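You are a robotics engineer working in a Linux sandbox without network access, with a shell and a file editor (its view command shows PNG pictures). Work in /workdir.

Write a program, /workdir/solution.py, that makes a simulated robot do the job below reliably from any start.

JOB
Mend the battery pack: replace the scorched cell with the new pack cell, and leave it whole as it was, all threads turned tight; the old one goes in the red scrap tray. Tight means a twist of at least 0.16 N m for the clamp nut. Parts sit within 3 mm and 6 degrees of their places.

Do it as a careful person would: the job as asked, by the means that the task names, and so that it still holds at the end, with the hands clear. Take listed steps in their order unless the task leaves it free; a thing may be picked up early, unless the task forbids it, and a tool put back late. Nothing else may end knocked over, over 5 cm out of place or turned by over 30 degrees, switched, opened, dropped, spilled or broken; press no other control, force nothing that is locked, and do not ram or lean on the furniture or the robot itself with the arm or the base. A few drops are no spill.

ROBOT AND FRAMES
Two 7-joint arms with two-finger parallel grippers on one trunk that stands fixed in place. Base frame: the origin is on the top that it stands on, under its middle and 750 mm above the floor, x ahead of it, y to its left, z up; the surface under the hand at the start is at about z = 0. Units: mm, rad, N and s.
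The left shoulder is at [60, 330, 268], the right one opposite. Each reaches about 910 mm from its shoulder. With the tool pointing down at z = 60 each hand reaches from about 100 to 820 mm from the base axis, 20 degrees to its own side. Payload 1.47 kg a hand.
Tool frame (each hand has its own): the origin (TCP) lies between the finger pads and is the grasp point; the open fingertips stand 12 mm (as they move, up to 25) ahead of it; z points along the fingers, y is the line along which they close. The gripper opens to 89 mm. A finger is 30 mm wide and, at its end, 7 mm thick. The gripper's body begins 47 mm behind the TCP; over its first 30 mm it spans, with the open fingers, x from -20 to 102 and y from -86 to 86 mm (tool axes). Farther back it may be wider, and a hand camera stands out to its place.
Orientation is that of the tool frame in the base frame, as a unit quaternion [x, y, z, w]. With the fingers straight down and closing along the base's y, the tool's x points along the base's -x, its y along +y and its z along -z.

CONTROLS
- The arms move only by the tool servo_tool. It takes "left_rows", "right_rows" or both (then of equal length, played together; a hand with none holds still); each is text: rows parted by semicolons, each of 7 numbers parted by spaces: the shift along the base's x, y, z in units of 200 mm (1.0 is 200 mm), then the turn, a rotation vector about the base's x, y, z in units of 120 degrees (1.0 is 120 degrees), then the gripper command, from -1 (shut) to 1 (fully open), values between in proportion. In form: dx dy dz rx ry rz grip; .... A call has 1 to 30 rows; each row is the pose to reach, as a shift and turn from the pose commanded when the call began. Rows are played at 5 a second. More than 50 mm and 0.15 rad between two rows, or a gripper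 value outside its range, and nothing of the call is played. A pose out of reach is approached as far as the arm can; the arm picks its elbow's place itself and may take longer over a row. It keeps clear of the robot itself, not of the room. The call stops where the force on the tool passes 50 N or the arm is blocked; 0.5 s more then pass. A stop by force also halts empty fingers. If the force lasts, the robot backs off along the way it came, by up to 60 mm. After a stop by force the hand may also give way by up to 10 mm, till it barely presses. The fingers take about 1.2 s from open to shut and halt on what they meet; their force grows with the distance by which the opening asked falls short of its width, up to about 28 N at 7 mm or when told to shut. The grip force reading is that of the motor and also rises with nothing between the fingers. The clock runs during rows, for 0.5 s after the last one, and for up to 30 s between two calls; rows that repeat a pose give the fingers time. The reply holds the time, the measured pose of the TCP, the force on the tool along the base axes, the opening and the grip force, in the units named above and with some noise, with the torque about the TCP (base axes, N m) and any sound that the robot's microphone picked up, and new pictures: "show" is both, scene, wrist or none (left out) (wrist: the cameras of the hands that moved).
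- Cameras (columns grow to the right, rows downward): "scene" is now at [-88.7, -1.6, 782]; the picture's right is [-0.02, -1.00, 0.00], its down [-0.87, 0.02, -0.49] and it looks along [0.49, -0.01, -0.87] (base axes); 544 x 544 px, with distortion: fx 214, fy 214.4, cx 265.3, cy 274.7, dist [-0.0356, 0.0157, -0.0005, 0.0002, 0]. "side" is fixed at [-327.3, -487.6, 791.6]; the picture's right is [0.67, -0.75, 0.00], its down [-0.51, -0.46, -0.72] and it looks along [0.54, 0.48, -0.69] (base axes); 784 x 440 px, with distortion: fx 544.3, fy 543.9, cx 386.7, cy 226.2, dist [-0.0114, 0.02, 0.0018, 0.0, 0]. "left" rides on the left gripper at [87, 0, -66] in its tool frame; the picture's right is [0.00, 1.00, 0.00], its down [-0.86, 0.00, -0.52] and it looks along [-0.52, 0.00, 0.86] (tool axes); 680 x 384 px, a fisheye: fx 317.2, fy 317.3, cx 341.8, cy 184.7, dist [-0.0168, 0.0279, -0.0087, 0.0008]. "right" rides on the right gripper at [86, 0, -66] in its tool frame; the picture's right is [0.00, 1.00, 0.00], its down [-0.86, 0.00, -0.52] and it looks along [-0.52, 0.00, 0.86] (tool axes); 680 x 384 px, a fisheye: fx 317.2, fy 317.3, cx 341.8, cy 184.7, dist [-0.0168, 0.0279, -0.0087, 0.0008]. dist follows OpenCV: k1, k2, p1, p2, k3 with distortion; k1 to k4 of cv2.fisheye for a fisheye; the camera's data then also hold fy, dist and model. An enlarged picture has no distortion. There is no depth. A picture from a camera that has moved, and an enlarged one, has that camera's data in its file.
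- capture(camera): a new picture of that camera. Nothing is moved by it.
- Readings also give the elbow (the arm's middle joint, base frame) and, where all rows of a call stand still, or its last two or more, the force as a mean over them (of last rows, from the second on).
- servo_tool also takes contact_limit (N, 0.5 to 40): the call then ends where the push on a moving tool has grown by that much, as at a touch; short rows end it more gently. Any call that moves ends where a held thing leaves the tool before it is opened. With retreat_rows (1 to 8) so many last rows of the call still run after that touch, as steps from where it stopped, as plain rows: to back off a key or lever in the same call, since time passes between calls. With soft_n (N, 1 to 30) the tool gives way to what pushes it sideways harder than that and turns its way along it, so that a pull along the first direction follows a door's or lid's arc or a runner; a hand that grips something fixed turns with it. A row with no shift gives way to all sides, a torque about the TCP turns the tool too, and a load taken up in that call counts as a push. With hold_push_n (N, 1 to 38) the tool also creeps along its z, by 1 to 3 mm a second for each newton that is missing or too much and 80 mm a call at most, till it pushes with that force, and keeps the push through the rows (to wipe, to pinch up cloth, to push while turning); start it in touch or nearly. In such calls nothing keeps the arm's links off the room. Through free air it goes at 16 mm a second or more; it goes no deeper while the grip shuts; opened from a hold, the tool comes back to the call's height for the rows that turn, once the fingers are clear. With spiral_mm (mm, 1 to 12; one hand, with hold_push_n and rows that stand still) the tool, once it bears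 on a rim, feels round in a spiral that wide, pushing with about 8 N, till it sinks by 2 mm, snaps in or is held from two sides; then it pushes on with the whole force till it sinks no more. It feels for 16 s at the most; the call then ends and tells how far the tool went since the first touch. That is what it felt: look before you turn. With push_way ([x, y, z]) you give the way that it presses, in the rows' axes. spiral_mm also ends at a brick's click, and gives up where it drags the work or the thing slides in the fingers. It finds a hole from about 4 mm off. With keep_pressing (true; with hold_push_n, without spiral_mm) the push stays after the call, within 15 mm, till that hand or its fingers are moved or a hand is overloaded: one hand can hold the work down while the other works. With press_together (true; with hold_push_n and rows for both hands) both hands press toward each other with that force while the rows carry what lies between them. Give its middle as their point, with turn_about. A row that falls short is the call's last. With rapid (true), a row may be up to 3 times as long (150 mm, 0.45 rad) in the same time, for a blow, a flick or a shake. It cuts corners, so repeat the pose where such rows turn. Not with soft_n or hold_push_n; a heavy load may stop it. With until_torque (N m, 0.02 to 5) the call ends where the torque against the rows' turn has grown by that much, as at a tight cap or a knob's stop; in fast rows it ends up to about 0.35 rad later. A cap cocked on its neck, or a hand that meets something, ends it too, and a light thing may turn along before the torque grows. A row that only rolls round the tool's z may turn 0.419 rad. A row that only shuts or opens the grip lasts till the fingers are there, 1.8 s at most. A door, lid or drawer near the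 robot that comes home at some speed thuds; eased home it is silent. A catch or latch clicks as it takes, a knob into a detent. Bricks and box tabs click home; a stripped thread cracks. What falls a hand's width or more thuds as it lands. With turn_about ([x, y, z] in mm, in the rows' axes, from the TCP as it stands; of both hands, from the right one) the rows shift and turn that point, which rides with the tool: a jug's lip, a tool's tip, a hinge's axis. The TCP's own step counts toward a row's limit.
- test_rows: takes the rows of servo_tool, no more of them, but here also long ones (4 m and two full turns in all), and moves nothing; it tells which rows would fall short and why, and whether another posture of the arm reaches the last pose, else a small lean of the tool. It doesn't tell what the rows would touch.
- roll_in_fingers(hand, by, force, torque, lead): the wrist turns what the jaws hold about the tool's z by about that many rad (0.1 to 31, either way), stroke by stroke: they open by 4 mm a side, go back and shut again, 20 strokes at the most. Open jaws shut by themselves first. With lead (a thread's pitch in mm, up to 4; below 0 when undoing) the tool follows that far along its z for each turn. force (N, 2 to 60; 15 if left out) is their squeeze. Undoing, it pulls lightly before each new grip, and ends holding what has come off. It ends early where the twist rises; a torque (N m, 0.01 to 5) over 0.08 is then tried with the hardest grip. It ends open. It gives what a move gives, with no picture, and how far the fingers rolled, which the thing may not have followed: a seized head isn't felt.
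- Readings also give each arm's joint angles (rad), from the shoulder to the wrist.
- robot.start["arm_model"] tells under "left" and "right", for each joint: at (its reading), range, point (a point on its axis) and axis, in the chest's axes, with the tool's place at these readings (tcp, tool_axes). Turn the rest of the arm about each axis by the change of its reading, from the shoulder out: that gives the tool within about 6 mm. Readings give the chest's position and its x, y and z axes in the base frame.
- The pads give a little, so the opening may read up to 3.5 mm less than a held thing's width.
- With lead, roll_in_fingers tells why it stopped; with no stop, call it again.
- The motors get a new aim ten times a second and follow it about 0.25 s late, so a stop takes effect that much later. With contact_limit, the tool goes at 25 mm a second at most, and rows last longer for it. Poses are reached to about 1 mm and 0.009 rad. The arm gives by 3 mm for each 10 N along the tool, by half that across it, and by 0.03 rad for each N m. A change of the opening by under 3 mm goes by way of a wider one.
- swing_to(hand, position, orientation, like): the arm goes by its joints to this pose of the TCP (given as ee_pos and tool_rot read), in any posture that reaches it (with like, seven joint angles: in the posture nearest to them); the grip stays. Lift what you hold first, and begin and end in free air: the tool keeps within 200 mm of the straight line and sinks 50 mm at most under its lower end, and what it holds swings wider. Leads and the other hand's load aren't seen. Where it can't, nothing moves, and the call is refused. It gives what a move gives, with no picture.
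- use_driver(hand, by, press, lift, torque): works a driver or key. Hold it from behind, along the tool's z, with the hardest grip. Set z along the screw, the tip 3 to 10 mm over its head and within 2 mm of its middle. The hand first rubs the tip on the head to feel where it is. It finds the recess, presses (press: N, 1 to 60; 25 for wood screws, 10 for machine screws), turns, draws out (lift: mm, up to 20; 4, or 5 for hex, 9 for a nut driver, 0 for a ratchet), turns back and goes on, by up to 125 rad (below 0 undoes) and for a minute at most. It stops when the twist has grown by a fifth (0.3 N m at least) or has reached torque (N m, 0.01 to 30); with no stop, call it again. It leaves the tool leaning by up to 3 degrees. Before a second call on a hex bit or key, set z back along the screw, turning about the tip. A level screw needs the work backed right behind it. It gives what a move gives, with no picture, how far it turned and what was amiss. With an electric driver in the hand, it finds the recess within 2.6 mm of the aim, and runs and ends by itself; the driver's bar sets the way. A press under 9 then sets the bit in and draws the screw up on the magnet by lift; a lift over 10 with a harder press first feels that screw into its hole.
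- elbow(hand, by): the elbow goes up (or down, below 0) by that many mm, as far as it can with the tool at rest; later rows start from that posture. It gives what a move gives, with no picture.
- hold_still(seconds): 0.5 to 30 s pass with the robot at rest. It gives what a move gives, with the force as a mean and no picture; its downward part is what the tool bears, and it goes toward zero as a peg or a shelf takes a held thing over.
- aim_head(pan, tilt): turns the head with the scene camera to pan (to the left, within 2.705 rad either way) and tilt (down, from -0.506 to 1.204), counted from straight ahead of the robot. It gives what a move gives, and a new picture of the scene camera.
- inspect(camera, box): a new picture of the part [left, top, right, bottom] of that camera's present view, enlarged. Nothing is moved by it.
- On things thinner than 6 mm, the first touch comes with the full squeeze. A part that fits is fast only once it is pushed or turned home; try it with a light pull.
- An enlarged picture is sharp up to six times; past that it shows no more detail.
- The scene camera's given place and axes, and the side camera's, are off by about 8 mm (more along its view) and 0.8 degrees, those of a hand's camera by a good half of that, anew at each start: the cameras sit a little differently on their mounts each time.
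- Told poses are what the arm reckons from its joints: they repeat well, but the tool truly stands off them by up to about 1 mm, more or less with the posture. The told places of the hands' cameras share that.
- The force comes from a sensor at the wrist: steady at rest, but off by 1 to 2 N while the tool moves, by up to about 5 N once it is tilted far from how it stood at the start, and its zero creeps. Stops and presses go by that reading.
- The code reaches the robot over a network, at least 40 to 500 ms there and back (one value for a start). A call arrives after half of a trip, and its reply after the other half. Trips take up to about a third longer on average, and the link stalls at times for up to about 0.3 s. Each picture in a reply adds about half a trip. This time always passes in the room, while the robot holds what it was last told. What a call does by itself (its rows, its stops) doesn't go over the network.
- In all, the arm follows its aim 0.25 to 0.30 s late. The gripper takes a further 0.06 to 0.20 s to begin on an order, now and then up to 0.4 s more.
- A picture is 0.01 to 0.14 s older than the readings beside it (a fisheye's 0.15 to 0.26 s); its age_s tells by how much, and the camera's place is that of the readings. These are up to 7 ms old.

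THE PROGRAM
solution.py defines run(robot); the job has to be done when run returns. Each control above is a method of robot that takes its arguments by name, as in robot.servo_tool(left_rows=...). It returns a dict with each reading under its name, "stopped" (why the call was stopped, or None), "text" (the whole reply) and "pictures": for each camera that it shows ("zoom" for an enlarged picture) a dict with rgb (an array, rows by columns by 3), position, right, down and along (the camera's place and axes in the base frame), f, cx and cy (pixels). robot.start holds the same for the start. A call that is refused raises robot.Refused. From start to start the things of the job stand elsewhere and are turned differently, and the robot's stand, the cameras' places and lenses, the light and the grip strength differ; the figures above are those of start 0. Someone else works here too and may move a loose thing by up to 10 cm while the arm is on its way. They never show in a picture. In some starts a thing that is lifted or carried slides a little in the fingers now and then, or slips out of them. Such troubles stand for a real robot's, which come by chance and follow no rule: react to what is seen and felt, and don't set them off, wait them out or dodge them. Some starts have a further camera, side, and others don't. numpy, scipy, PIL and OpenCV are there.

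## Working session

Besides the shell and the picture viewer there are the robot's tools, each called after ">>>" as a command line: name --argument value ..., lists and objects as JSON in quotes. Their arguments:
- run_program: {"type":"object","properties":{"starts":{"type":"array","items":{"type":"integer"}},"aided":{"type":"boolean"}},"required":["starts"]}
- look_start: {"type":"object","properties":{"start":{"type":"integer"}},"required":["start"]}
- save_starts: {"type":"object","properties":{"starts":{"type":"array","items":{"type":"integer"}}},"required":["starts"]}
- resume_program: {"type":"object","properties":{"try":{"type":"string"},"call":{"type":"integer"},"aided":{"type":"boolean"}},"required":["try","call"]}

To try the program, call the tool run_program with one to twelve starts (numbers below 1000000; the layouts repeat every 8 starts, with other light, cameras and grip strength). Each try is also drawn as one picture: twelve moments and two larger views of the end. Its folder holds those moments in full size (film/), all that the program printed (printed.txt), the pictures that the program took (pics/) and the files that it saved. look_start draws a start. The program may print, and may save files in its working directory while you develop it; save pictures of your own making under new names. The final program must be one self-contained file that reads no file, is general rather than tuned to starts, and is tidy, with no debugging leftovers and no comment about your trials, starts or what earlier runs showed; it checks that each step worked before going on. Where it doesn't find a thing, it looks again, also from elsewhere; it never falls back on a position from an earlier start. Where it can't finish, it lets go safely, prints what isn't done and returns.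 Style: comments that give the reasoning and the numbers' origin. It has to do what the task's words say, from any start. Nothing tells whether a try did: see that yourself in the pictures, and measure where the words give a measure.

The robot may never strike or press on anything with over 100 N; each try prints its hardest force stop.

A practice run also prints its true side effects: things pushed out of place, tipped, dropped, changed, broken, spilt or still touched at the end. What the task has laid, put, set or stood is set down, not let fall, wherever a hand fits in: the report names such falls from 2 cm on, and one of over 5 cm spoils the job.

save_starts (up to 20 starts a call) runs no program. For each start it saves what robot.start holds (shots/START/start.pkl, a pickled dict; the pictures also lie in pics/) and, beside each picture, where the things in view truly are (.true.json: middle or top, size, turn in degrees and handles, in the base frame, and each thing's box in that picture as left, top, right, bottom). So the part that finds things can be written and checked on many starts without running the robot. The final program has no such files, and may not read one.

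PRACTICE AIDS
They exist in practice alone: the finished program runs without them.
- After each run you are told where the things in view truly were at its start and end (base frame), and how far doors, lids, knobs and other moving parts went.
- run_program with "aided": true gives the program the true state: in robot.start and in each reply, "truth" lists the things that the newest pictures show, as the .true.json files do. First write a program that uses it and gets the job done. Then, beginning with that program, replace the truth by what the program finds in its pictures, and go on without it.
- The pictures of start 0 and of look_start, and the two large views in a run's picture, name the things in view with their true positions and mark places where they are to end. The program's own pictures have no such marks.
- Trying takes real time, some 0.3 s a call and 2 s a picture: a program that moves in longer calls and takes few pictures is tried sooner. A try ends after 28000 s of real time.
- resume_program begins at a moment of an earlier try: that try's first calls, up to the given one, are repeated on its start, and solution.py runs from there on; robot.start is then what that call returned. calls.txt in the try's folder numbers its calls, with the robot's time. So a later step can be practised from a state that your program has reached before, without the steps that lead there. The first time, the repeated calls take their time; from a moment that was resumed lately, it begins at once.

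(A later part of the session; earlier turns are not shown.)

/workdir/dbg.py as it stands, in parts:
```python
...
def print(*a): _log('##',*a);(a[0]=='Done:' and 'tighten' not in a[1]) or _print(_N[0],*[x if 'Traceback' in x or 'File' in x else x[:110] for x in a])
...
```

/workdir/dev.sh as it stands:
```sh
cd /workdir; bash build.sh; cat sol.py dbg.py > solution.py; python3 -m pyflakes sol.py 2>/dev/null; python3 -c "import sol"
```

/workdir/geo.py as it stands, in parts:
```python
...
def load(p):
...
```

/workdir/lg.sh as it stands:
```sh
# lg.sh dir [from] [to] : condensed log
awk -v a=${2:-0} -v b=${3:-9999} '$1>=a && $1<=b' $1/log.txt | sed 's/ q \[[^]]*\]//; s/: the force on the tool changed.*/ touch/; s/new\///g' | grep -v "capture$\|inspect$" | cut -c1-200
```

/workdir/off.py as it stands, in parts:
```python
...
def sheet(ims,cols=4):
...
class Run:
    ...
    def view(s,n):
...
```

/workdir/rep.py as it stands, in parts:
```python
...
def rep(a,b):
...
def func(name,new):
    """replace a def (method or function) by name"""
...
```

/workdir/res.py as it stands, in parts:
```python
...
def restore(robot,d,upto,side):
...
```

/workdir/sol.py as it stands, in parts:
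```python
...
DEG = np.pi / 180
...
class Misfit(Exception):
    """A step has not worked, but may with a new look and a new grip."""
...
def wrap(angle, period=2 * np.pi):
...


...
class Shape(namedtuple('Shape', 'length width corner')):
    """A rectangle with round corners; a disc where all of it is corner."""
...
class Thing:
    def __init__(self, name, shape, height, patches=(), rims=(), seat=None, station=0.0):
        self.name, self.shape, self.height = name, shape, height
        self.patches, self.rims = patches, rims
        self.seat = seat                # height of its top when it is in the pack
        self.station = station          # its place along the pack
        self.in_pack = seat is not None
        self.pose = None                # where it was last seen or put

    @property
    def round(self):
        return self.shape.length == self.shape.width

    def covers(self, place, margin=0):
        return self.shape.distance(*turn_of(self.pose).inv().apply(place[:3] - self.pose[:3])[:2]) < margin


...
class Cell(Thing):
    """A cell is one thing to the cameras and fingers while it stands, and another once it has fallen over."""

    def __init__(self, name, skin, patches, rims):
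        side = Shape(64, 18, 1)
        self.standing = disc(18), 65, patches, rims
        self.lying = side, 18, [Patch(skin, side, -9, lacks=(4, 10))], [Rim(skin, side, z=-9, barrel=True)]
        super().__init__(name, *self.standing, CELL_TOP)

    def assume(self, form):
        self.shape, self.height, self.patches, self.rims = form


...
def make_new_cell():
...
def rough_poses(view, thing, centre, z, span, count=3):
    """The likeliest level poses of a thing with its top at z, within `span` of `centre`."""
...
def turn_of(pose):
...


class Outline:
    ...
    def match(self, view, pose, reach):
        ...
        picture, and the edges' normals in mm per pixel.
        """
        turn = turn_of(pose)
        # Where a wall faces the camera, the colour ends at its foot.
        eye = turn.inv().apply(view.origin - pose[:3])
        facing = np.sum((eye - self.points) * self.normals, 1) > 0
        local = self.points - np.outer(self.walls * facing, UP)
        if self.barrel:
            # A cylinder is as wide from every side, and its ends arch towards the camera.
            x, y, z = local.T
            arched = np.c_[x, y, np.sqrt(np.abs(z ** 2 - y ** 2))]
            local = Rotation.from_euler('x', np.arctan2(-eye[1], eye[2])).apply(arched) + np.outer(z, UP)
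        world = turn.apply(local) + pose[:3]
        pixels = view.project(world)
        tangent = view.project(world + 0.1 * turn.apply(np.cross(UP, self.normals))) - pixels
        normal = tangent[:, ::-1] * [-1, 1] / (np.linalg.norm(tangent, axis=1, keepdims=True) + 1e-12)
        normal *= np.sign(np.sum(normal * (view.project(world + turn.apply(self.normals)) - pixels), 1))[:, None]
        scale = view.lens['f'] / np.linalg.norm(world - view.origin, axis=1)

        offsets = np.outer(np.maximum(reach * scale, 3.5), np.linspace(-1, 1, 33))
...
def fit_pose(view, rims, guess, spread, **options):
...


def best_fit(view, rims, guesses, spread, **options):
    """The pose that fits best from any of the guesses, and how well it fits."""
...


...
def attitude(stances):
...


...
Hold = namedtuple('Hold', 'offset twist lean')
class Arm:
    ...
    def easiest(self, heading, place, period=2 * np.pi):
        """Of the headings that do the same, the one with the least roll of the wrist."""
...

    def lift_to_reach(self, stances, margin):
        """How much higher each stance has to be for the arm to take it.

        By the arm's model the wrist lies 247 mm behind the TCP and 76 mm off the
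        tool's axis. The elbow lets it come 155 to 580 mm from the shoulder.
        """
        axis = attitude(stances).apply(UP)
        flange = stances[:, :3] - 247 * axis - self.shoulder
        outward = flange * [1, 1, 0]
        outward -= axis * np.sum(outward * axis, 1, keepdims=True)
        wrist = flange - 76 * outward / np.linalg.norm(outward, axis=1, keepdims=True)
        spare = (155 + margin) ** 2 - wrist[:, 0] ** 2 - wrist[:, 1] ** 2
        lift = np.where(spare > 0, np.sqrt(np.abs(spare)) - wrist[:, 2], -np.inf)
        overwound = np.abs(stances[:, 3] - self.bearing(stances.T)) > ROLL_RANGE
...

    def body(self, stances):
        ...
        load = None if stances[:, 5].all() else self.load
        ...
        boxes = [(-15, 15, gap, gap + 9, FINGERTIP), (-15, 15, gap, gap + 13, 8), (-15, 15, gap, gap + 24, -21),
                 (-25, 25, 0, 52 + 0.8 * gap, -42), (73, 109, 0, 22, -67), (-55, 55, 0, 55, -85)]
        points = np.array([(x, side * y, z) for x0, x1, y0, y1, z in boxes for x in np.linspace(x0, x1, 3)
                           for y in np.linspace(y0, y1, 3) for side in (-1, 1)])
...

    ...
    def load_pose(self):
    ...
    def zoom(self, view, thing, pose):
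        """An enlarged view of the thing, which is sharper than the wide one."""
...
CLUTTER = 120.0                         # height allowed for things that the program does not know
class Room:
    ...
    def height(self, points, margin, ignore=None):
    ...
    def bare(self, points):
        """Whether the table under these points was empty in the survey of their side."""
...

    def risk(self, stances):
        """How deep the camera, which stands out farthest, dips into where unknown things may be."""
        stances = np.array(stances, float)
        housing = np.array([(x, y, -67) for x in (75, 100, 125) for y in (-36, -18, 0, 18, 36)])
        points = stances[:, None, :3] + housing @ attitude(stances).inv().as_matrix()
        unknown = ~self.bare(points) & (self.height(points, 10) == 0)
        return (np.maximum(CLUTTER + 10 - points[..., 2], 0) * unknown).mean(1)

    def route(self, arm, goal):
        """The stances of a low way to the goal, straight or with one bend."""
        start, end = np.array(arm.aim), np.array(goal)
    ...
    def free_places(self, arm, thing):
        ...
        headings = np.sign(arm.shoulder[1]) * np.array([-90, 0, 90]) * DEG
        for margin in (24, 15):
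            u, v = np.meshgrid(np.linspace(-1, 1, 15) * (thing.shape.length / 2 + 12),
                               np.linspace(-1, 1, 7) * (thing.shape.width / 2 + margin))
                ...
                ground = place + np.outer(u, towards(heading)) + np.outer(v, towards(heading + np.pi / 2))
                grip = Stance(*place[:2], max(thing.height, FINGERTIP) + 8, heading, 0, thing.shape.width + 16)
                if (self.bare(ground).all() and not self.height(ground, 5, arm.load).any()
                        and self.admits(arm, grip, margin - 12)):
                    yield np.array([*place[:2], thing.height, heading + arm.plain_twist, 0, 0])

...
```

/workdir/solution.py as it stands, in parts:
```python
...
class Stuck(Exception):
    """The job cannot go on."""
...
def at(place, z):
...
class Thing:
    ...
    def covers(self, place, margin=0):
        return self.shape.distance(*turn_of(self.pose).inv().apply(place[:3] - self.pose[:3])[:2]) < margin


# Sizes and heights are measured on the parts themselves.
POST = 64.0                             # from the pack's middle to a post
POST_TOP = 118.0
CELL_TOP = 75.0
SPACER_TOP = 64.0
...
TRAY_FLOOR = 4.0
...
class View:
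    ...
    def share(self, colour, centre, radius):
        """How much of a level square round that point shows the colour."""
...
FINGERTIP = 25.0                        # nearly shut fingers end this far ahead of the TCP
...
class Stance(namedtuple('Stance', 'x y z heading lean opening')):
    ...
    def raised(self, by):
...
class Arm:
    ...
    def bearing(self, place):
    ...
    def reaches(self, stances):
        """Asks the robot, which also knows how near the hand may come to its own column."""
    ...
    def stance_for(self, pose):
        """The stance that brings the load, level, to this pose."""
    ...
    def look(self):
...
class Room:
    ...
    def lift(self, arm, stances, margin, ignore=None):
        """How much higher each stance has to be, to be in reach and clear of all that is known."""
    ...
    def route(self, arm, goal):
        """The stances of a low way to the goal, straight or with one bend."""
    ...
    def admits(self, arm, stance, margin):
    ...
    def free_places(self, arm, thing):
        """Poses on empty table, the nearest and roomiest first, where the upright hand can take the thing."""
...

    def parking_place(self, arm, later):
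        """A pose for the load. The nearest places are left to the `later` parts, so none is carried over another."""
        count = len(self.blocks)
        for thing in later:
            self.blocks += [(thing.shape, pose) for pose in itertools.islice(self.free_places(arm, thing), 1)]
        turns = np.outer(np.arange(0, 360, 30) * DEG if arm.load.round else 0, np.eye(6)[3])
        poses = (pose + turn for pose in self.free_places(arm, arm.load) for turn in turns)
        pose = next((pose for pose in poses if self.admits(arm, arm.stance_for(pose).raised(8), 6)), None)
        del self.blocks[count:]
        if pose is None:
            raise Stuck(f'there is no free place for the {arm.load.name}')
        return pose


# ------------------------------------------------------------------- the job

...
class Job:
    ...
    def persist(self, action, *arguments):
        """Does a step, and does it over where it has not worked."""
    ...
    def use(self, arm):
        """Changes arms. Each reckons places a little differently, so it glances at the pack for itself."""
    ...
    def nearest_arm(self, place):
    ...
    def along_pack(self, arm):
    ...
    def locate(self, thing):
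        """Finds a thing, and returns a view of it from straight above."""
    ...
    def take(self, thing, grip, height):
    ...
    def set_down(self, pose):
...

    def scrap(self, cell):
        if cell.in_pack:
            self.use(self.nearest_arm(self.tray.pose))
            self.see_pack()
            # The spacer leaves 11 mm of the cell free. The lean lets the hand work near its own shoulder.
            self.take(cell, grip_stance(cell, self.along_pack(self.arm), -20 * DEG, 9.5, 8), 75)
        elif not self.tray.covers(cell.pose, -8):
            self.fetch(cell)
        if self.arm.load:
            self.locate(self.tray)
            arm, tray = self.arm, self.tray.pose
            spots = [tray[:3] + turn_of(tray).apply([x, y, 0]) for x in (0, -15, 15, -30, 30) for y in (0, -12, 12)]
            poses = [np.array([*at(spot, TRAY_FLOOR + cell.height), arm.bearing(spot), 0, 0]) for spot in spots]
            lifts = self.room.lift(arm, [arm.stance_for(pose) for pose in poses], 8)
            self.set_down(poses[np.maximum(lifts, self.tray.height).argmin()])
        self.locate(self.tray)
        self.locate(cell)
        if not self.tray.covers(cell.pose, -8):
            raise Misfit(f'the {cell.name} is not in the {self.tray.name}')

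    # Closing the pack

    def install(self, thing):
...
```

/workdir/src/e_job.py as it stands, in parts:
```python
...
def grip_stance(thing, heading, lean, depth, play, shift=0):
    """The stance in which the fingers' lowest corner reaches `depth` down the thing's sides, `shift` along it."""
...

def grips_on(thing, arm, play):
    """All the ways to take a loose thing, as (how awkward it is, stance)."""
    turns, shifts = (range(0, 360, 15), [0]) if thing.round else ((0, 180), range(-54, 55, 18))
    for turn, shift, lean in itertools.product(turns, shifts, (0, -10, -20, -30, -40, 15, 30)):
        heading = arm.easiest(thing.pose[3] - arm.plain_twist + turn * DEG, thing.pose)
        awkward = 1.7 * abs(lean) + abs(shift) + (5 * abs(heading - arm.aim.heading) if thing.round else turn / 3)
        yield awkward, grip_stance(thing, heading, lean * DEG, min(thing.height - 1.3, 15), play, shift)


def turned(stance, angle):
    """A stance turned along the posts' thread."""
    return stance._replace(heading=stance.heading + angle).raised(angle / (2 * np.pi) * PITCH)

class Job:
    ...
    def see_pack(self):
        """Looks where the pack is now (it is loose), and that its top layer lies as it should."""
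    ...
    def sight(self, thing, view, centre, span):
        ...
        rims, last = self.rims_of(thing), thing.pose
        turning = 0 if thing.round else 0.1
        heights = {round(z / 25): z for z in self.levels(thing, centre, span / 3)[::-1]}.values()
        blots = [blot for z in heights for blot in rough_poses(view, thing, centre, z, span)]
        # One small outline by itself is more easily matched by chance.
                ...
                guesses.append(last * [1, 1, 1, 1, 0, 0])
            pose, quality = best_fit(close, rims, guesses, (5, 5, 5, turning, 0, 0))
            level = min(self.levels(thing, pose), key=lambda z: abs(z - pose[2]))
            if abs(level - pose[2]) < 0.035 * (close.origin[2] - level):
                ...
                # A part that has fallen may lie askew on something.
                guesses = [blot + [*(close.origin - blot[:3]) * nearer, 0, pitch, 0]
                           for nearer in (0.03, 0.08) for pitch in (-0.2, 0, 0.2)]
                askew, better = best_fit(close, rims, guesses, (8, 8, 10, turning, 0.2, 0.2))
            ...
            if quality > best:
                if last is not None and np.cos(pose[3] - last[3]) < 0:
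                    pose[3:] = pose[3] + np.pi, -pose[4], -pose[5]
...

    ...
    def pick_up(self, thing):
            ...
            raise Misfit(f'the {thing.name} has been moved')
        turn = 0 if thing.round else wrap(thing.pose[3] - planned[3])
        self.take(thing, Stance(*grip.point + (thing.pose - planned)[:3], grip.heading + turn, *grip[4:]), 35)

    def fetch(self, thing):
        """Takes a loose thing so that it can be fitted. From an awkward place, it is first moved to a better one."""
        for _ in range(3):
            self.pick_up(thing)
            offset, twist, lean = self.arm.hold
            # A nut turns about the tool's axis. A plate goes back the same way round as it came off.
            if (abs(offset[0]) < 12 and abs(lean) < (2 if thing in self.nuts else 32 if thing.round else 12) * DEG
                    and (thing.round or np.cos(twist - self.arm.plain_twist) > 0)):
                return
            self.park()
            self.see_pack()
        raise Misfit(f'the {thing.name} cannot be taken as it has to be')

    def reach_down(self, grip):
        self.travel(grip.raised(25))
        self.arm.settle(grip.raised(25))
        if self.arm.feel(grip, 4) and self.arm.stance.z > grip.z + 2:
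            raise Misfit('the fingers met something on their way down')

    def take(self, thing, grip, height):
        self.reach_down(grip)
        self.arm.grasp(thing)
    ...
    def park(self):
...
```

>>> resume_program --try "030_start61" --call 254 --aided true

```text
start 61: the program ran to its end; ended at 574 s after 17 calls; force stops 0; side effects: none; picture: runs/031_start61/film.png
truly, at the start (base frame, mm): battery pack base middle [143.0, 35.0, 59.0], turned -93.0 degrees; pack cell middle [145.0, 74.0, 42.0], turned -93.0 degrees; pack cell middle [144.0, 48.0, 42.0], turned -93.0 degrees; pack cell middle [225.0, 306.0, 37.0], turned -77.0 degrees; pack cell middle [141.0, -4.0, 42.0], turned -93.0 degrees; cell spacer middle [143.0, 35.0, 60.0], turned -93.0 degrees; copper bus bar middle [143.0, 35.0, 78.0], turned -93.0 degrees; pressure pad middle [143.0, 35.0, 85.0], turned -93.0 degrees; protection board middle [143.0, 35.0, 94.0], turned -93.0 degrees; pack lid middle [143.0, 35.0, 102.0], turned -93.0 degrees; clamp nut middle [146.0, 99.0, 114.0], turned -93.0 degrees; clamp nut middle [140.0, -29.0, 114.0], turned -93.0 degrees; scorched cell middle [143.0, 22.0, 42.0], turned -93.0 degrees; red scrap tray top [225.0, -331.0, 4.0], turned -59.0 degrees; leaflet middle [318.0, 15.0, 133.0], turned -90.0 degrees; dust blower middle [328.0, 335.0, 56.0], turned -85.0 degrees
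truly, at the end (base frame, mm): battery pack base middle [143.0, 34.0, 59.0], turned -92.0 degrees; pack cell middle [145.0, 73.0, 43.0], turned -92.0 degrees; pack cell middle [143.0, 47.0, 43.0], turned -92.0 degrees; pack cell middle [301.0, 292.0, 9.0], turned -110.0 degrees; pack cell middle [141.0, -5.0, 43.0], turned -92.0 degrees; cell spacer middle [143.0, 34.0, 60.0], turned -93.0 degrees; copper bus bar middle [277.0, -450.0, 3.0], turned -180.0 degrees; pressure pad middle [336.0, -331.0, 4.0], turned -90.0 degrees; protection board middle [397.0, -329.0, 6.0], turned -90.0 degrees; pack lid middle [433.0, -534.0, 5.0], turned 90.0 degrees; clamp nut middle [228.0, -510.0, 8.0], turned 115.0 degrees; clamp nut middle [504.0, -474.0, 8.0], turned -73.0 degrees; scorched cell middle [224.0, -332.0, 37.0], turned 180.0 degrees; red scrap tray top [225.0, -331.0, 4.0], turned -59.0 degrees; dust blower middle [328.0, 335.0, 56.0], turned -85.0 degrees; spares tray middle [225.0, 306.0, 6.0], turned -77.0 degrees
0 there is no way for the left hand
4 there is no way for the left hand
4 there is no way for the left hand
```

```bash
cd /workdir; bash lg.sh runs/031_start61; ls runs/031_start61/pics
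```

```text
0 t0 ## there is no way for the left hand
1 t552 _run/travel l [230.4 305.9 280.2] f [ 0.3 0.3 -0.5] tq 0.01 w 50.0 g 0.1  
2 t555 _run/travel l [234.5 311.6 281. ] f [ 0.28 0.53 -0.13] tq 0.0 w 50.0 g 0.1  
4 t555 SIGHT new cell [301.07 292.04 18. 160.27 0. ] 0.77 0.78 0.77 0.77 ERR [ 0.07 0.04 -4. ] -89.7 tilt 90
4 t555 ## there is no way for the left hand
4 t555 ## there is no way for the left hand
4 t555 ROUTE [235. 312. 281. 162. 0.] [268. 302. 281. 72. 0.] [302. 291. 281. -18. 0.]
5 t563 _run/travel l [301.2 290.8 205.8] f [0.1 0.3 0.1] tq 0.01 w 50.0 g 0.0  
6 t564 _run/travel l [300.8 290.9 205.8] f [ 0.29 0.31 -0.24] tq 0.01 w 50.0 g 0.1  
8 t564 SIGHT new cell [301.25 291.3 18. 160.06 0. ] 0.81 0.81 0.81 0.86 ERR [ 0.25 -0.7 -4. ] -89.9 tilt 90
8 t564 ROUTE [302. 291. 298. -18. 0.] [335. 280. 298. -18. 0.] [368. 270. 298. -18. 0.]
9 t567 _run/travel l [368. 268.6 297.6] f [ 0.85 0.3 -0.18] tq 0.01 w 50.0 g 0.1  
11 t567 SIGHT new cell [301.42 291.1 18. 160.05 0. ] 0.78 0.78 0.80 0.80 ERR [ 0.42 -0.9 -4. ] -90.0 tilt 90
11 t567 ROUTE [368. 270. 299. -18. 0.] [344. 277. 299. -18. -10.] [321. 285. 299. -18. -20.]
12 t570 _run/travel l [319.8 284.3 240.9] f [ 0.4 0.5 -0.2] tq 0.04 w 50.0 g 0.2  
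14 t570 SIGHT new cell [303.34 289.71 22. 160.15 0. ] 0.78 0.78 0.77 0.80 ERR [ 2.34 -2.29 0. ] -89.9 tilt 90
15 t573 _run/travel l [300.8 290.2 297.1] f [ 0.23 0.44 -0.22] tq 0.01 w 50.0 g 0.0  
17 t573 SIGHT new cell [301.44 291.2 18. 160.11 0. ] 0.88 0.88 0.89 0.88 ERR [ 0.44 -0.8 -4. ] -89.9 tilt 90
299_left.json
299_left.png
300_zoom.json
300_zoom.png
304_left.json
304_left.png
305_zoom.json
305_zoom.png
307_left.json
307_left.png
308_zoom.json
308_zoom.png
310_left.json
310_left.png
311_zoom.json
311_zoom.png
313_left.json
313_left.png
314_zoom.json
314_zoom.png
```

>>> resume_program --try "030_start60" --call 308 --aided true

```text
start 60: the program ran to its end; ended at 628 s after 28 calls; force stops 0; side effects: none; picture: runs/032_start60/film.png
truly, at the start (base frame, mm): battery pack base middle [136.0, 47.0, 59.0], turned -99.0 degrees; pack cell middle [142.0, 86.0, 42.0], turned -99.0 degrees; pack cell middle [138.0, 60.0, 42.0], turned -99.0 degrees; pack cell middle [219.0, 300.0, 37.0], turned -82.0 degrees; pack cell middle [130.0, 9.0, 42.0], turned -99.0 degrees; cell spacer middle [136.0, 47.0, 60.0], turned -99.0 degrees; copper bus bar middle [136.0, 47.0, 78.0], turned -99.0 degrees; pressure pad middle [136.0, 47.0, 85.0], turned -99.0 degrees; protection board middle [136.0, 47.0, 94.0], turned -99.0 degrees; pack lid middle [136.0, 47.0, 102.0], turned -99.0 degrees; clamp nut middle [146.0, 110.0, 114.0], turned -99.0 degrees; clamp nut middle [126.0, -16.0, 114.0], turned -99.0 degrees; scorched cell middle [134.0, 34.0, 42.0], turned -99.0 degrees; red scrap tray top [183.0, -311.0, 4.0], turned -97.0 degrees; leaflet middle [318.0, 15.0, 133.0], turned -90.0 degrees; dust blower middle [328.0, 335.0, 56.0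], turned -85.0 degrees
truly, at the end (base frame, mm): battery pack base middle [136.0, 46.0, 59.0], turned -99.0 degrees; pack cell middle [142.0, 85.0, 43.0], turned -99.0 degrees; pack cell middle [138.0, 59.0, 43.0], turned -99.0 degrees; pack cell middle [64.0, -168.0, 9.0], turned -129.0 degrees; pack cell middle [130.0, 8.0, 43.0], turned -99.0 degrees; cell spacer middle [135.0, 46.0, 60.0], turned -99.0 degrees; copper bus bar middle [300.0, -365.0, 3.0], turned -90.0 degrees; pressure pad middle [360.0, -330.0, 4.0], turned -90.0 degrees; protection board middle [432.0, -535.0, 6.0], turned 90.0 degrees; pack lid middle [505.0, -534.0, 5.0], turned 90.0 degrees; clamp nut middle [228.0, -510.0, 8.0], turned 104.0 degrees; clamp nut middle [288.0, -474.0, 8.0], turned 104.0 degrees; scorched cell middle [182.0, -312.0, 37.0], turned -171.0 degrees; red scrap tray top [183.0, -311.0, 4.0], turned -97.0 degrees; output flange middle [28.0, -186.0, 25.0], turned -102.0 degrees; scrap tray middle [183.0, -311.0, 13.0], turned -97.0 degrees
```

```bash
cd /workdir; bash lg.sh runs/032_start60 | grep "SIGHT\|##"; cat > t16.py <<'E'
from off import *
ims=[cv2.resize(np.array(Image.open(f).convert('RGB')),(400,400),interpolation=cv2.INTER_AREA) for f in sorted(glob.glob('runs/03[12]*/pics/*zoom.png'))]
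sheet(ims,4)
E
python3 t16.py
```

```text
4 t599 SIGHT spacer [135.17 45.98 64. 81.33 0. ] 0.66 0.66 0.65 0.64 ERR [ 0.17 -0.02 0. ] 0.3 tilt 0
7 t603 SIGHT new cell [ 63.12 -167.87 18. 140.94 0. ] 0.88 0.88 0.88 0.88 ERR [-0.88 0.13 -4. ] 89.9 tilt 90
10 t605 SIGHT new cell [ 59.58 -164.87 22. 141.08 0. ] 0.77 0.77 0.78 0.75 ERR [-4.42 3.13 0. ] -89.9 tilt 90
13 t608 SIGHT new cell [ 59.01 -164.83 22. 141.1 0. ] 0.69 0.73 0.58 0.73 0.52 ERR [-4.99 3.17 0. ] -89.9 tilt 90
16 t612 SIGHT new cell [ 62.79 -167.69 18. 140.95 0. ] 0.91 0.91 0.91 0.91 ERR [-1.21 0.31 -4. ] 89.9 tilt 90
19 t619 SIGHT new cell [ 63.25 -168.15 18. 140.87 0. ] 0.97 0.95 0.97 0.94 ERR [-0.75 -0.15 -4. ] 89.9 tilt 90
22 t622 SIGHT new cell [ 63.39 -168.25 18. 140.91 0. ] 0.92 0.91 0.91 0.89 ERR [-0.61 -0.25 -4. ] 89.9 tilt 90
25 t625 SIGHT new cell [ 63.47 -167.61 18. 140.92 0. ] 0.47 0.62 0.34 0.58 0.56 ERR [-0.53 0.39 -4. ] 89.9 tilt 90
28 t627 SIGHT new cell [ 63.47 -167.97 18. 140.9 0. ] 0.97 0.97 0.95 0.98 ERR [-0.53 0.03 -4. ] 89.9 tilt 90
```

View /workdir/m.png

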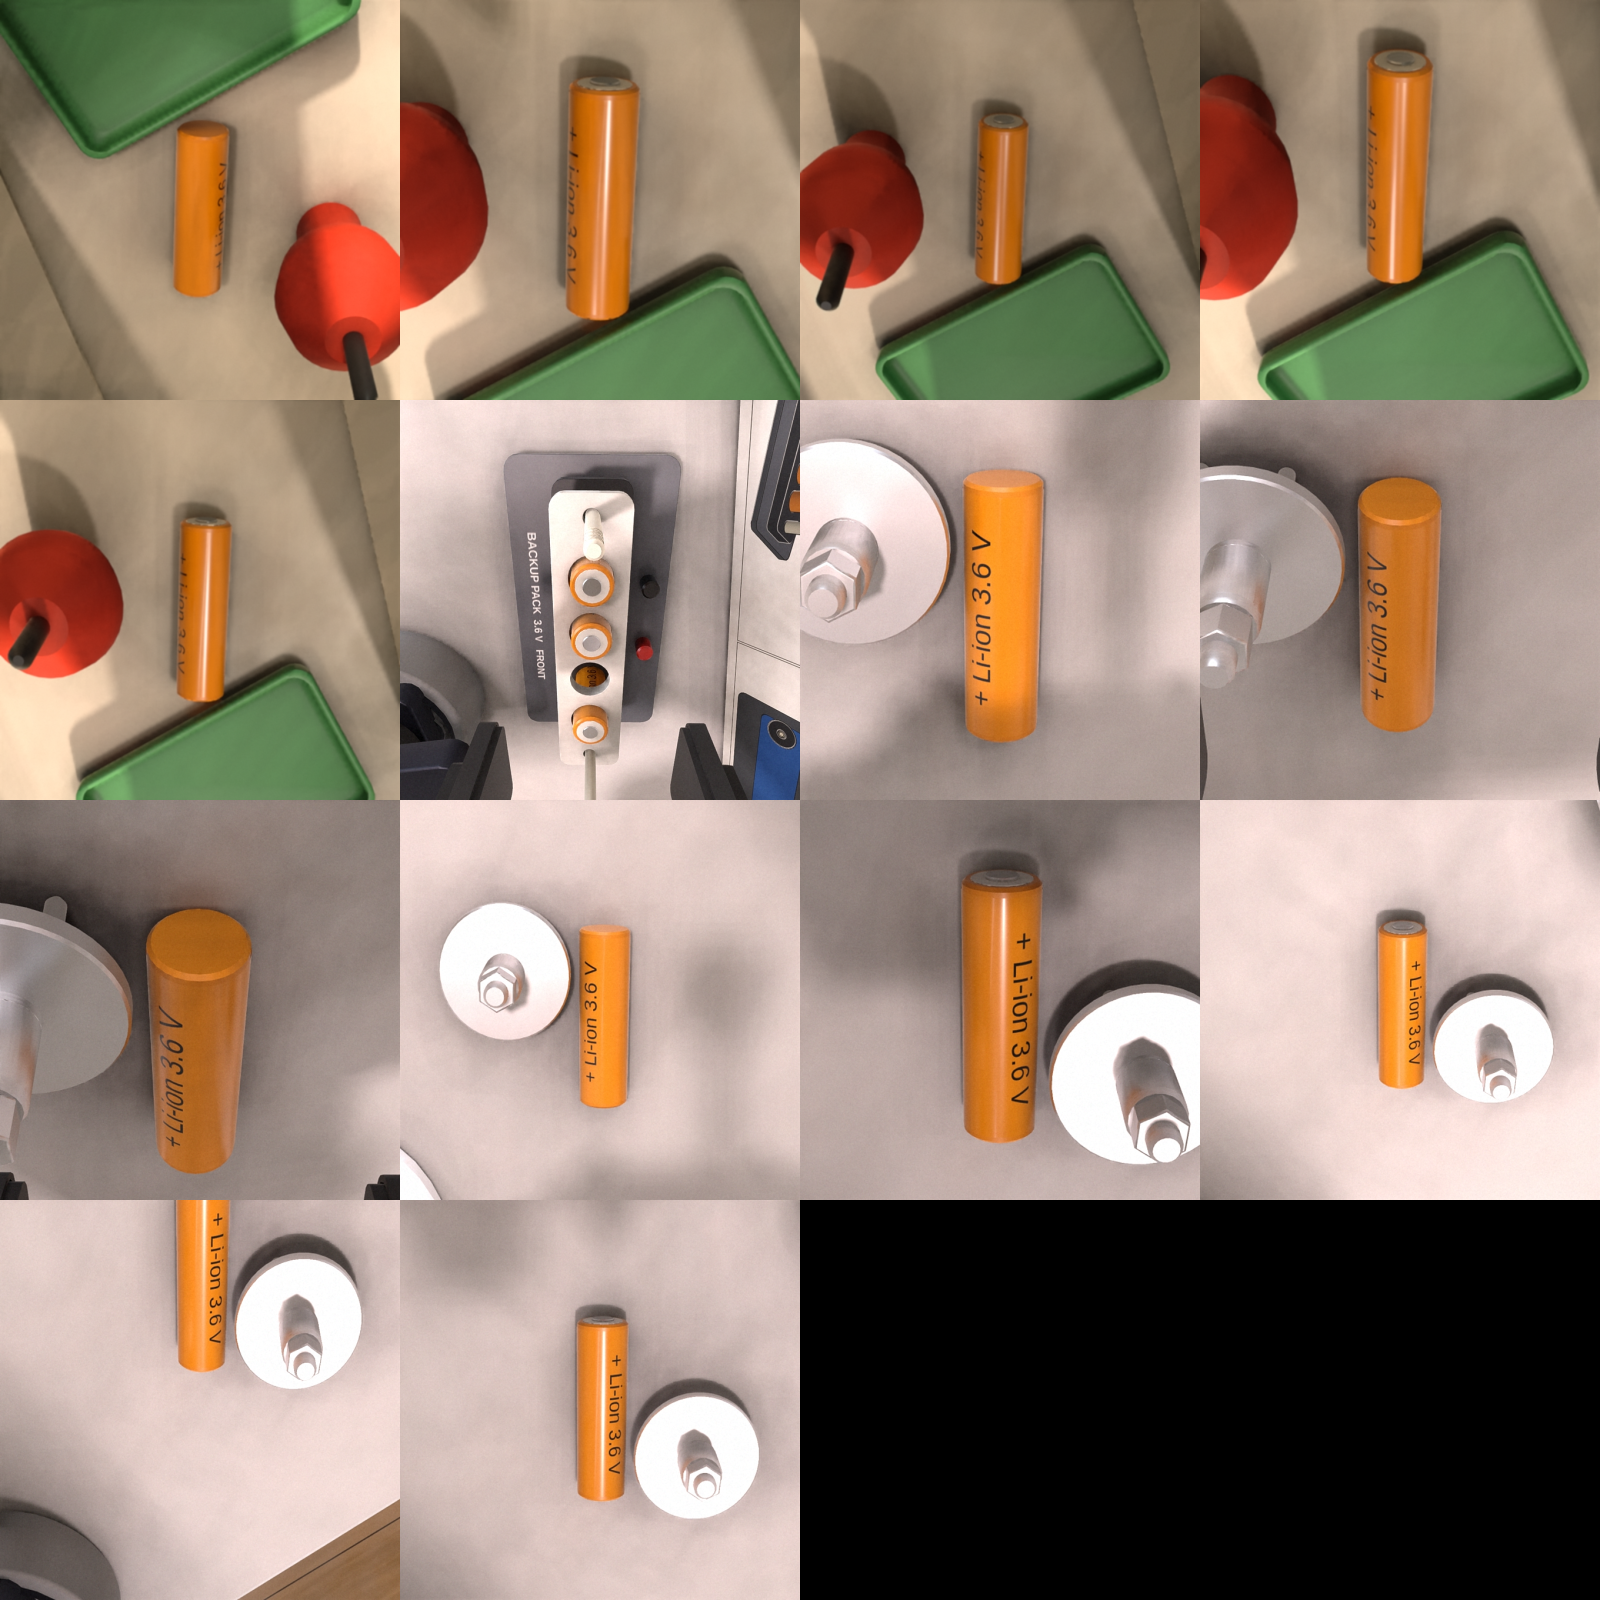

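```bash
cd /workdir; cat > e.py <<'E'
from rep import *
rep("Shape(64, 18, 1)","Shape(63, 18, 1)")
rep("""            # A cylinder is as wide from every side, and its ends arch towards the camera.
            x, y, z = local.T
            arched = np.c_[x, y, np.sqrt(np.abs(z ** 2 - y ** 2))]
""","""            # A cylinder is as wide from every side, and its ends arch towards the camera. The skin
            # covers a cell's foot as well, so the colour arches the other way if that is in view.
            x, y, z = local.T
            arched = np.c_[x, y, np.sqrt(np.abs(z ** 2 - y ** 2)) * np.where((eye[0] < x) & (x < 0), -1, 1)]
""")
rep("""    def covers(self, place, margin=0):""","""    @property
    def toppled(self):
        return self.rims[0].barrel

    def covers(self, place, margin=0):""")
rep("""another once it has fallen over.\"\"\"
""","""another once it has fallen over.

    The heading of a lying cell is where its cap points.
    \"\"\"
""")
rep("""            pose, quality = best_fit(close, rims, guesses, (5, 5, 5, turning, 0, 0))
""","""            guesses = [guess + way for guess in guesses for way in ways_round]
            pose, quality = best_fit(close, rims, guesses, (5, 5, 5, turning, 0, 0))
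""")
rep("""        turning = 0 if thing.round else 0.1
""","""        turning = 0 if thing.round else 0.1
        ways_round = np.outer((0, np.pi) if thing.toppled else 0, np.eye(6)[3])
""")
rep("""[blot + [*(close.origin - blot[:3]) * nearer, 0, pitch, 0]
                           for nearer in (0.03, 0.08) for pitch in (-0.2, 0, 0.2)]""","""[blot + way + [*(close.origin - blot[:3]) * nearer, 0, pitch, 0]
                           for way in ways_round for nearer in (0.03, 0.08) for pitch in (-0.2, 0, 0.2)]""")
rep("if last is not None and np.cos(pose[3] - last[3]) < 0:","if last is not None and np.cos(pose[3] - last[3]) < 0 and not thing.toppled:")
rep("""    def lift_to_reach(self""","""    def best_hold(self, thing):
        \"\"\"The twist and lean with which to take a thing. A lying cell has a quarter turn ahead of it.\"\"\"
        return (0.0, -30 * DEG) if thing.toppled else (self.plain_twist, 0.0)

    def lift_to_reach(self""")
func('grips_on','''
def grips_on(thing, arm, play):
    """All the ways to take a loose thing, as (how awkward it is, stance)."""
    twist, best_lean = arm.best_hold(thing)
    turns = range(0, 360, 15) if thing.round else (0, 180)
    shifts = [0] if thing.round else np.linspace(-0.37, 0.37, 7) * thing.shape.length
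    for turn, shift, lean in itertools.product(turns, shifts, (0, -10, -20, -30, -40, 15, 30)):
        heading = arm.easiest(thing.pose[3] - twist + turn * DEG, thing.pose)
        awkward = 5 * abs(heading - arm.aim.heading) if thing.round else turn / 3 + abs(shift)
        yield (awkward + 1.7 * abs(lean - best_lean / DEG),
               grip_stance(thing, heading, lean * DEG, min(thing.height - 1.3, 17), play, shift))
''')
rep("""        for margin in (24, 15):
""","""        twist, lean = arm.best_hold(thing)
        for margin in (24, 15):
""")
rep("FINGERTIP) + 8, heading, 0, thing","FINGERTIP) + 8, heading, lean, thing")
rep("heading + arm.plain_twist, 0, 0]","heading + twist, 0, 0]")
rep("else wrap(thing.pose[3] - planned[3])","else wrap(thing.pose[3] - planned[3], np.pi)")
rep("(73, 109, 0, 22, -67), (-55, 55, 0, 55, -85)]","(73, 109, 0, 22, -67),\n                 *((-55, 55, 0, 55, z) for z in (-85, -165, -245))]")
func('risk','''
    def risk(self, stances):
        """How deep the camera or a leaning wrist dips into where unknown things may be."""
        stances = np.array(stances, float)
        housing = [(x, y, -67) for x in (75, 100, 125) for y in (-36, -18, 0, 18, 36)]
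        wrist = [(-60, y, z) for z in range(-230, -109, 20) for y in (-50, -25, 0, 25, 50)]
        points = stances[:, None, :3] + np.array(housing + wrist) @ attitude(stances).inv().as_matrix()
        unknown = ~self.bare(points) & (self.height(points, 10) == 0)
        return (np.maximum(CLUTTER + 10 - points[..., 2], 0) * unknown).sum(1) / len(housing)
''')
func('fetch','''
    def fetch(self, thing):
        """Takes a loose thing so that it can be fitted. From an awkward place, it is first moved to a better one."""
        for _ in range(4):
            self.pick_up(thing)
            arm = self.arm
            offset, twist, lean = arm.hold
            if thing.toppled:
                if np.cos(twist) > 0 and lean < -15 * DEG:
                    # With the cap on the camera's side, leaning over the other way stands the cell up.
                    cap = turn_of(arm.load_pose()).apply([thing.shape.length / 2 + 1.5, 0, -thing.height / 2])
                    arm.hold = Hold(offset + arm.turn.inv().apply(cap), 0.0, lean + np.pi / 2)
                    thing.assume(thing.standing)
            # A nut turns about the tool's axis. A plate goes back the same way round as it came off.
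            elif (abs(offset[0]) < 12 and abs(lean) < (2 if thing in self.nuts else 32 if thing.round else 12) * DEG
                  and (thing.round or np.cos(twist - arm.plain_twist) > 0)):
                return
            self.park()
            self.see_pack()
        raise Misfit(f'the {thing.name} cannot be taken as it has to be')
''')
E
python3 e.py; sed -i 's/min(thing.height - 1.3, 17)/min(thing.height - 1.3, 15 if thing.round else 99)/' src/e_job.py; bash dev.sh;  cat > t16.py <<'E'
from off import *
c=make_new_cell();c.assume(c.lying);ims=[]
for d,src,P in (('runs/031_start61','runs/030_start61',(301,292,18)),('runs/032_start60','runs/030_start60',(64,-168,18))):
    r=Run(d)
    for n in [n for n in r.calls if 'zoom' in r.file[n]]:
        v=r.view(n);w=r.view(n-1)
        for b in rough_poses(w,c,np.array(P),18,40,1):
            out=[]
            for t in (0,np.pi):
                p,q=fit_pose(v,c.rims,b+[0,0,0,t,0,0],(5,5,5,.1,0,0));out+=[p[:4],round(q,2)]
            print(d,n,*out)
E
python3 t16.py
```

```text
runs/031_start61 4 [304.82 289.66  17.87   2.79] 0.8 [305.88 289.28  16.05   5.94] 0.95
runs/031_start61 8 [296.99 294.55  16.76   2.79] 0.77 [298.5  293.97  19.75   5.94] 0.83
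runs/031_start61 11 [296.22 293.78  16.21   2.79] 0.8 [299.14 292.72  21.16   5.94] 0.78
runs/031_start61 14 [296.39 293.57  18.56   2.8 ] 0.81 [299.18 292.56  22.83   5.94] 0.81
runs/031_start61 17 [296.04 293.87  15.07   2.79] 0.72 [297.75 293.23  19.36   5.94] 0.88
runs/032_start60 4 [  60.   -174.     18.      2.51] 0.0 [  60.   -174.     18.      5.65] 0.0
runs/032_start60 7 [  64.47 -168.15   20.26    2.45] 0.88 [  65.19 -168.76   18.66    5.59] 0.98
runs/032_start60 10 [  62.57 -167.31   20.62    2.45] 0.8 [  64.58 -168.93   18.41    5.59] 1.0
runs/032_start60 13 [  61.97 -166.53   21.62    2.45] 0.75 [  65.03 -168.96   19.62    5.59] 0.88
runs/032_start60 16 [  65.07 -168.51   19.81    2.45] 0.86 [  65.77 -169.08   17.58    5.59] 0.88
runs/032_start60 19 [  61.11 -167.16   18.77    2.45] 0.91 [  62.26 -168.09   21.24    5.59] 0.98
runs/032_start60 22 [  60.62 -166.11   17.72    2.45] 0.88 [  63.   -168.04   23.      5.59] 0.91
runs/032_start60 25 [  59.52 -166.46   17.69    2.45] 0.62 [  59.52 -166.46   17.69    5.59] 0.62
runs/032_start60 28 [  59.84 -165.97   15.22    2.45] 0.88 [  61.5  -167.33   20.66    5.59] 0.98
```

```bash
cd /workdir; cat > e.py <<'E'
from rep import *
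func('grips_on','''
def grips_on(thing, arm, play):
    """All the ways to take a loose thing, as (how awkward it is, stance)."""
    twist, best_lean = arm.best_hold(thing)
    turns = range(0, 360, 15) if thing.round else (0, 180)
    shifts = [0] if thing.round else np.linspace(-0.37, 0.37, 7) * thing.shape.length
    # A standing cell is taken by its top; for anything else the fingers nearly reach the table.
    depth = 15 if thing.height > FINGERTIP else thing.height - 1.3
    for turn, shift, lean in itertools.product(turns, shifts, (0, -10, -20, -30, -40, 15, 30)):
        heading = arm.easiest(thing.pose[3] - twist + turn * DEG, thing.pose)
        awkward = 5 * abs(heading - arm.aim.heading) if thing.round else turn / 3 + abs(shift)
        yield awkward + 1.7 * abs(lean - best_lean / DEG), grip_stance(thing, heading, lean * DEG, depth, play, shift)
''')
func('fetch','''
    def fetch(self, thing):
        """Takes a loose thing so that it can be fitted. From an awkward place, it is first moved to a better one."""
        for _ in range(4):
            self.pick_up(thing)
            offset, twist, lean = self.arm.hold
            # A nut turns about the tool's axis. A plate goes back the same way round as it came off.
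            straight = abs(lean) < (2 if thing in self.nuts else 32 if thing.round else 12) * DEG
            if thing.toppled:
                self.turn_upright(thing)
            elif straight and abs(offset[0]) < 12 and (thing.round or np.cos(twist - self.arm.plain_twist) > 0):
                return
            self.park()
            self.see_pack()
        raise Misfit(f'the {thing.name} cannot be taken as it has to be')

    def turn_upright(self, cell):
        """Has a cell that was taken lying set down standing or, failing that, lying so that it can be next time.

        With the cap on the camera's side, leaning over the other way stands it up.
        """
        arm = self.arm
        (offset, twist, lean), pose = arm.hold, arm.load_pose()
        near_end = turn_of(pose).apply([np.sign(np.cos(twist)) * (cell.shape.length / 2 + 1), 0, -cell.height / 2])
        capped = arm.look().share('orange', pose[:3] + near_end, 1.5) < 0.5
        if capped and lean < -15 * DEG:
            arm.hold = Hold(offset + arm.turn.inv().apply(near_end), 0.0, lean + np.pi / 2)
            cell.assume(cell.standing)
        else:
            arm.hold = Hold(offset, wrap(twist, np.pi) + (0 if capped else np.pi), lean)
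''')
func('parking_place','''
    def parking_place(self, arm, later):
        """A pose for the load. The nearest places are left to the `later` parts, so none is carried over another."""
        count = len(self.blocks)
        for thing in later:
            self.blocks += [(thing.shape, pose) for pose in itertools.islice(self.free_places(arm, thing), 1)]
        turns = np.outer(np.arange(0, 360, 30) * DEG if arm.load.round else 0, np.eye(6)[3])
        poses = (pose + turn for pose in self.free_places(arm, arm.load) for turn in turns)
        poses = (pose for pose in poses if self.admits(arm, arm.stance_for(pose).raised(8), 6))
        pose = next((pose for pose in poses if arm.reaches(self.route(arm, arm.stance_for(pose)))), None)
        del self.blocks[count:]
        if pose is None:
            raise Stuck(f'there is no free place for the {arm.load.name}')
        return pose
''')
func('scrap','''
    def scrap(self, cell):
        if cell.in_pack:
            self.use(self.nearest_arm(self.tray.pose))
            self.see_pack()
            # The spacer leaves 11 mm of the cell free. The lean lets the hand work near its own shoulder.
            self.take(cell, grip_stance(cell, self.along_pack(self.arm), -20 * DEG, 9.5, 8), 75)
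        elif not self.tray.holds(cell):
            self.pick_up(cell)
        if self.arm.load:
            self.locate(self.tray)
            arm, tray = self.arm, self.tray.pose
            spots = [tray[:3] + turn_of(tray).apply([x, y, 0]) for x in (0, -12, 12, -24, 24) for y in (0, -9, 9)]
            headings = arm.bearing(tray) + np.array([0, -1, 1]) if cell.round else tray[3] + np.array([0, np.pi])
            poses = np.array([[*at(spot, TRAY_FLOOR + cell.height), way, 0, 0] for way in headings for spot in spots])
            lifts = self.room.lift(arm, [arm.stance_for(pose) for pose in poses], 8)
            self.set_down(poses[np.maximum(lifts, self.tray.height).argmin()])
        self.locate(self.tray)
        self.locate(cell)
        if not self.tray.holds(cell):
            raise Misfit(f'the {cell.name} is not in the {self.tray.name}')
''')
rep("""[:2]) < margin

""","""[:2]) < margin

    def holds(self, thing):
        \"\"\"Whether the other thing is within this one, and not resting on top of it.\"\"\"
        return self.covers(thing.pose, -8) and thing.pose[2] - thing.height < self.pose[2] - 3

""")
E
python3 e.py; bash dev.sh;  cat res.py >> solution.py; cat >> solution.py <<'E'
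def _run(robot):
    d='030_start61' if robot.start['left_ee_pos'][1]>200 else '030_start60'
    j=restore(robot,d,254 if '61' in d else 296,0);a=j.arm;c=j.new_cell;c.station=-13
    try: j.persist(j.install,c)
    except Stuck as e: print(str(e))
E
```

```text
(no output)
```

>>> resume_program --try "030_start61" --call 254 --aided true

```text
start 61: the program ran to its end; ended at 581 s after 39 calls; force stops 0; side effects: none; picture: runs/033_start61/film.png
truly, at the start (base frame, mm): battery pack base middle [143.0, 35.0, 59.0], turned -93.0 degrees; pack cell middle [145.0, 74.0, 42.0], turned -93.0 degrees; pack cell middle [144.0, 48.0, 42.0], turned -93.0 degrees; pack cell middle [225.0, 306.0, 37.0], turned -77.0 degrees; pack cell middle [141.0, -4.0, 42.0], turned -93.0 degrees; cell spacer middle [143.0, 35.0, 60.0], turned -93.0 degrees; copper bus bar middle [143.0, 35.0, 78.0], turned -93.0 degrees; pressure pad middle [143.0, 35.0, 85.0], turned -93.0 degrees; protection board middle [143.0, 35.0, 94.0], turned -93.0 degrees; pack lid middle [143.0, 35.0, 102.0], turned -93.0 degrees; clamp nut middle [146.0, 99.0, 114.0], turned -93.0 degrees; clamp nut middle [140.0, -29.0, 114.0], turned -93.0 degrees; scorched cell middle [143.0, 22.0, 42.0], turned -93.0 degrees; red scrap tray top [225.0, -331.0, 4.0], turned -59.0 degrees; leaflet middle [318.0, 15.0, 133.0], turned -90.0 degrees; dust blower middle [328.0, 335.0, 56.0], turned -85.0 degrees
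truly, at the end (base frame, mm): battery pack base middle [143.0, 34.0, 59.0], turned -92.0 degrees; pack cell middle [145.0, 73.0, 43.0], turned -92.0 degrees; pack cell middle [143.0, 47.0, 43.0], turned -92.0 degrees; pack cell middle [301.0, 292.0, 9.0], turned -110.0 degrees; pack cell middle [141.0, -5.0, 43.0], turned -92.0 degrees; cell spacer middle [143.0, 34.0, 60.0], turned -93.0 degrees; copper bus bar middle [277.0, -450.0, 3.0], turned -180.0 degrees; pressure pad middle [336.0, -331.0, 4.0], turned -90.0 degrees; protection board middle [397.0, -329.0, 6.0], turned -90.0 degrees; pack lid middle [433.0, -534.0, 5.0], turned 90.0 degrees; clamp nut middle [228.0, -510.0, 8.0], turned 115.0 degrees; clamp nut middle [504.0, -474.0, 8.0], turned -73.0 degrees; scorched cell middle [224.0, -332.0, 37.0], turned 180.0 degrees; red scrap tray top [225.0, -331.0, 4.0], turned -59.0 degrees; dust blower middle [328.0, 335.0, 56.0], turned -85.0 degrees; spares tray middle [225.0, 306.0, 6.0], turned -77.0 degrees
11 Trying again: no hand gets at the new cell
18 Trying again: no hand gets at the new cell
25 Trying again: no hand gets at the new cell
32 Trying again: no hand gets at the new cell
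39 Trying again: no hand gets at the new cell
39 it did not work in 5 attempts
```

```bash
cd /workdir; bash lg.sh runs/033_start61 | cut -c1-170 | head -120
```

```text
1 t547 install/fetch/pick_up/locate/lookouts/travel l [226.3 305.4 167.4] f [ 0.46 0.44 -0.52] tq 0.0 w 38.1 g 0.0  
5 t547 SIGHT new cell False 0.10 0.15 0.00 0.00 0.00 False
6 t547 SIGHT new cell [302.28 291.4 18. 339.96 0. ] 0.80 0.91 0.78 0.92 0.89 ERR [ 1.28 -0.6 -4. ] 90.0 tilt 90
6 t547 ROUTE [ 227. 306. 206. -147. 0.] [264. 299. 206. -84. 0.] [302. 291. 206. -20. 0.]
7 t554 install/fetch/pick_up/locate/travel l [302.2 290.6 205.7] f [ 0.34 0.43 -0.21] tq 0.01 w 38.1 g 0.1  
10 t554 SIGHT new cell False 0.04 0.02 0.04 0.06 0.10 0.06 False
11 t554 SIGHT new cell [302.46 290.43 22. 340.09 0. ] 0.78 0.86 0.78 0.86 0.83 0.75 0.83 ERR [ 1.46 -1.57 0. ] -89.9 tilt 90
11 t554 ## Trying again: no hand gets at the new cell
12 t557 back_off/set_opening l [302.2 290.6 205.6] f [ 0.25 0.51 -0.29] tq 0.01 w 45.8 g 0.0  
13 t558 back_off l [301.7 290.6 245.4] f [ 0.4 0.5 -0.1] tq 0.0 w 45.8 g 0.0  
14 t560 install/fetch/pick_up/locate/lookouts/travel l [302.1 289.8 205.7] f [ 0.41 0.27 -0.6 ] tq 0.0 w 38.1 g 0.1  
17 t560 SIGHT new cell False 0.04 0.08 0.10 0.10 0.10 0.10 False
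18 t560 SIGHT new cell [302.62 290.65 22. 340.12 0. ] 0.77 0.83 0.77 0.83 0.83 0.77 0.80 ERR [ 1.62 -1.35 0. ] -89.9 tilt 90
18 t560 ## Trying again: no hand gets at the new cell
19 t563 back_off/set_opening l [302.1 289.8 205.8] f [ 0.32 0.41 -0.2 ] tq 0.0 w 45.8 g 0.1  
20 t565 back_off l [302. 289.9 245.7] f [ 0.2 0.4 -0.3] tq 0.0 w 45.8 g 0.0  
21 t566 install/fetch/pick_up/locate/lookouts/travel l [302.1 289.9 205.2] f [ 0.52 0.39 -0.5 ] tq 0.01 w 38.1 g 0.1  
24 t566 SIGHT new cell False 0.08 0.08 0.08 0.12 0.12 0.12 False
25 t566 SIGHT new cell [302.52 290.69 22. 340.11 0. ] 0.77 0.83 0.70 0.70 0.84 0.78 0.83 ERR [ 1.52 -1.31 0. ] -89.9 tilt 90
25 t566 ## Trying again: no hand gets at the new cell
26 t569 back_off/set_opening l [302.1 289.8 205.3] f [ 0.27 0.42 -0.18] tq 0.0 w 45.8 g 0.2  
27 t571 back_off l [301.9 289.9 245.7] f [ 0.2 0.5 -0.4] tq 0.0 w 45.8 g 0.0  
28 t573 install/fetch/pick_up/locate/lookouts/travel l [302.4 289.8 205.8] f [ 0.51 0.39 -0.45] tq 0.01 w 38.1 g 0.1  
31 t573 SIGHT new cell False 0.12 0.06 0.10 0.08 0.17 0.08 False
32 t573 SIGHT new cell [302.52 290.66 22. 340.12 0. ] 0.75 0.80 0.69 0.69 0.83 0.80 0.83 ERR [ 1.52 -1.34 0. ] -89.9 tilt 90
32 t573 ## Trying again: no hand gets at the new cell
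33 t576 back_off/set_opening l [302.4 289.8 205.8] f [ 0.27 0.41 -0.17] tq 0.01 w 45.8 g 0.1  
34 t578 back_off l [302.4 289.6 245.6] f [ 0.3 0.5 -0.2] tq 0.01 w 45.8 g 0.0  
35 t580 install/fetch/pick_up/locate/lookouts/travel l [302.7 289.5 205.1] f [ 0.49 0.33 -0.33] tq 0.0 w 38.1 g 0.1  
38 t580 SIGHT new cell False 0.02 0.06 0.06 0.12 0.15 0.12 False
39 t580 SIGHT new cell [302.69 290.59 22. 340.02 0. ] 0.73 0.84 0.72 0.72 0.84 0.77 0.78 ERR [ 1.69 -1.41 0. ] -90.0 tilt 90
39 t580 ## Trying again: no hand gets at the new cell
39 t580 ## it did not work in 5 attempts
```

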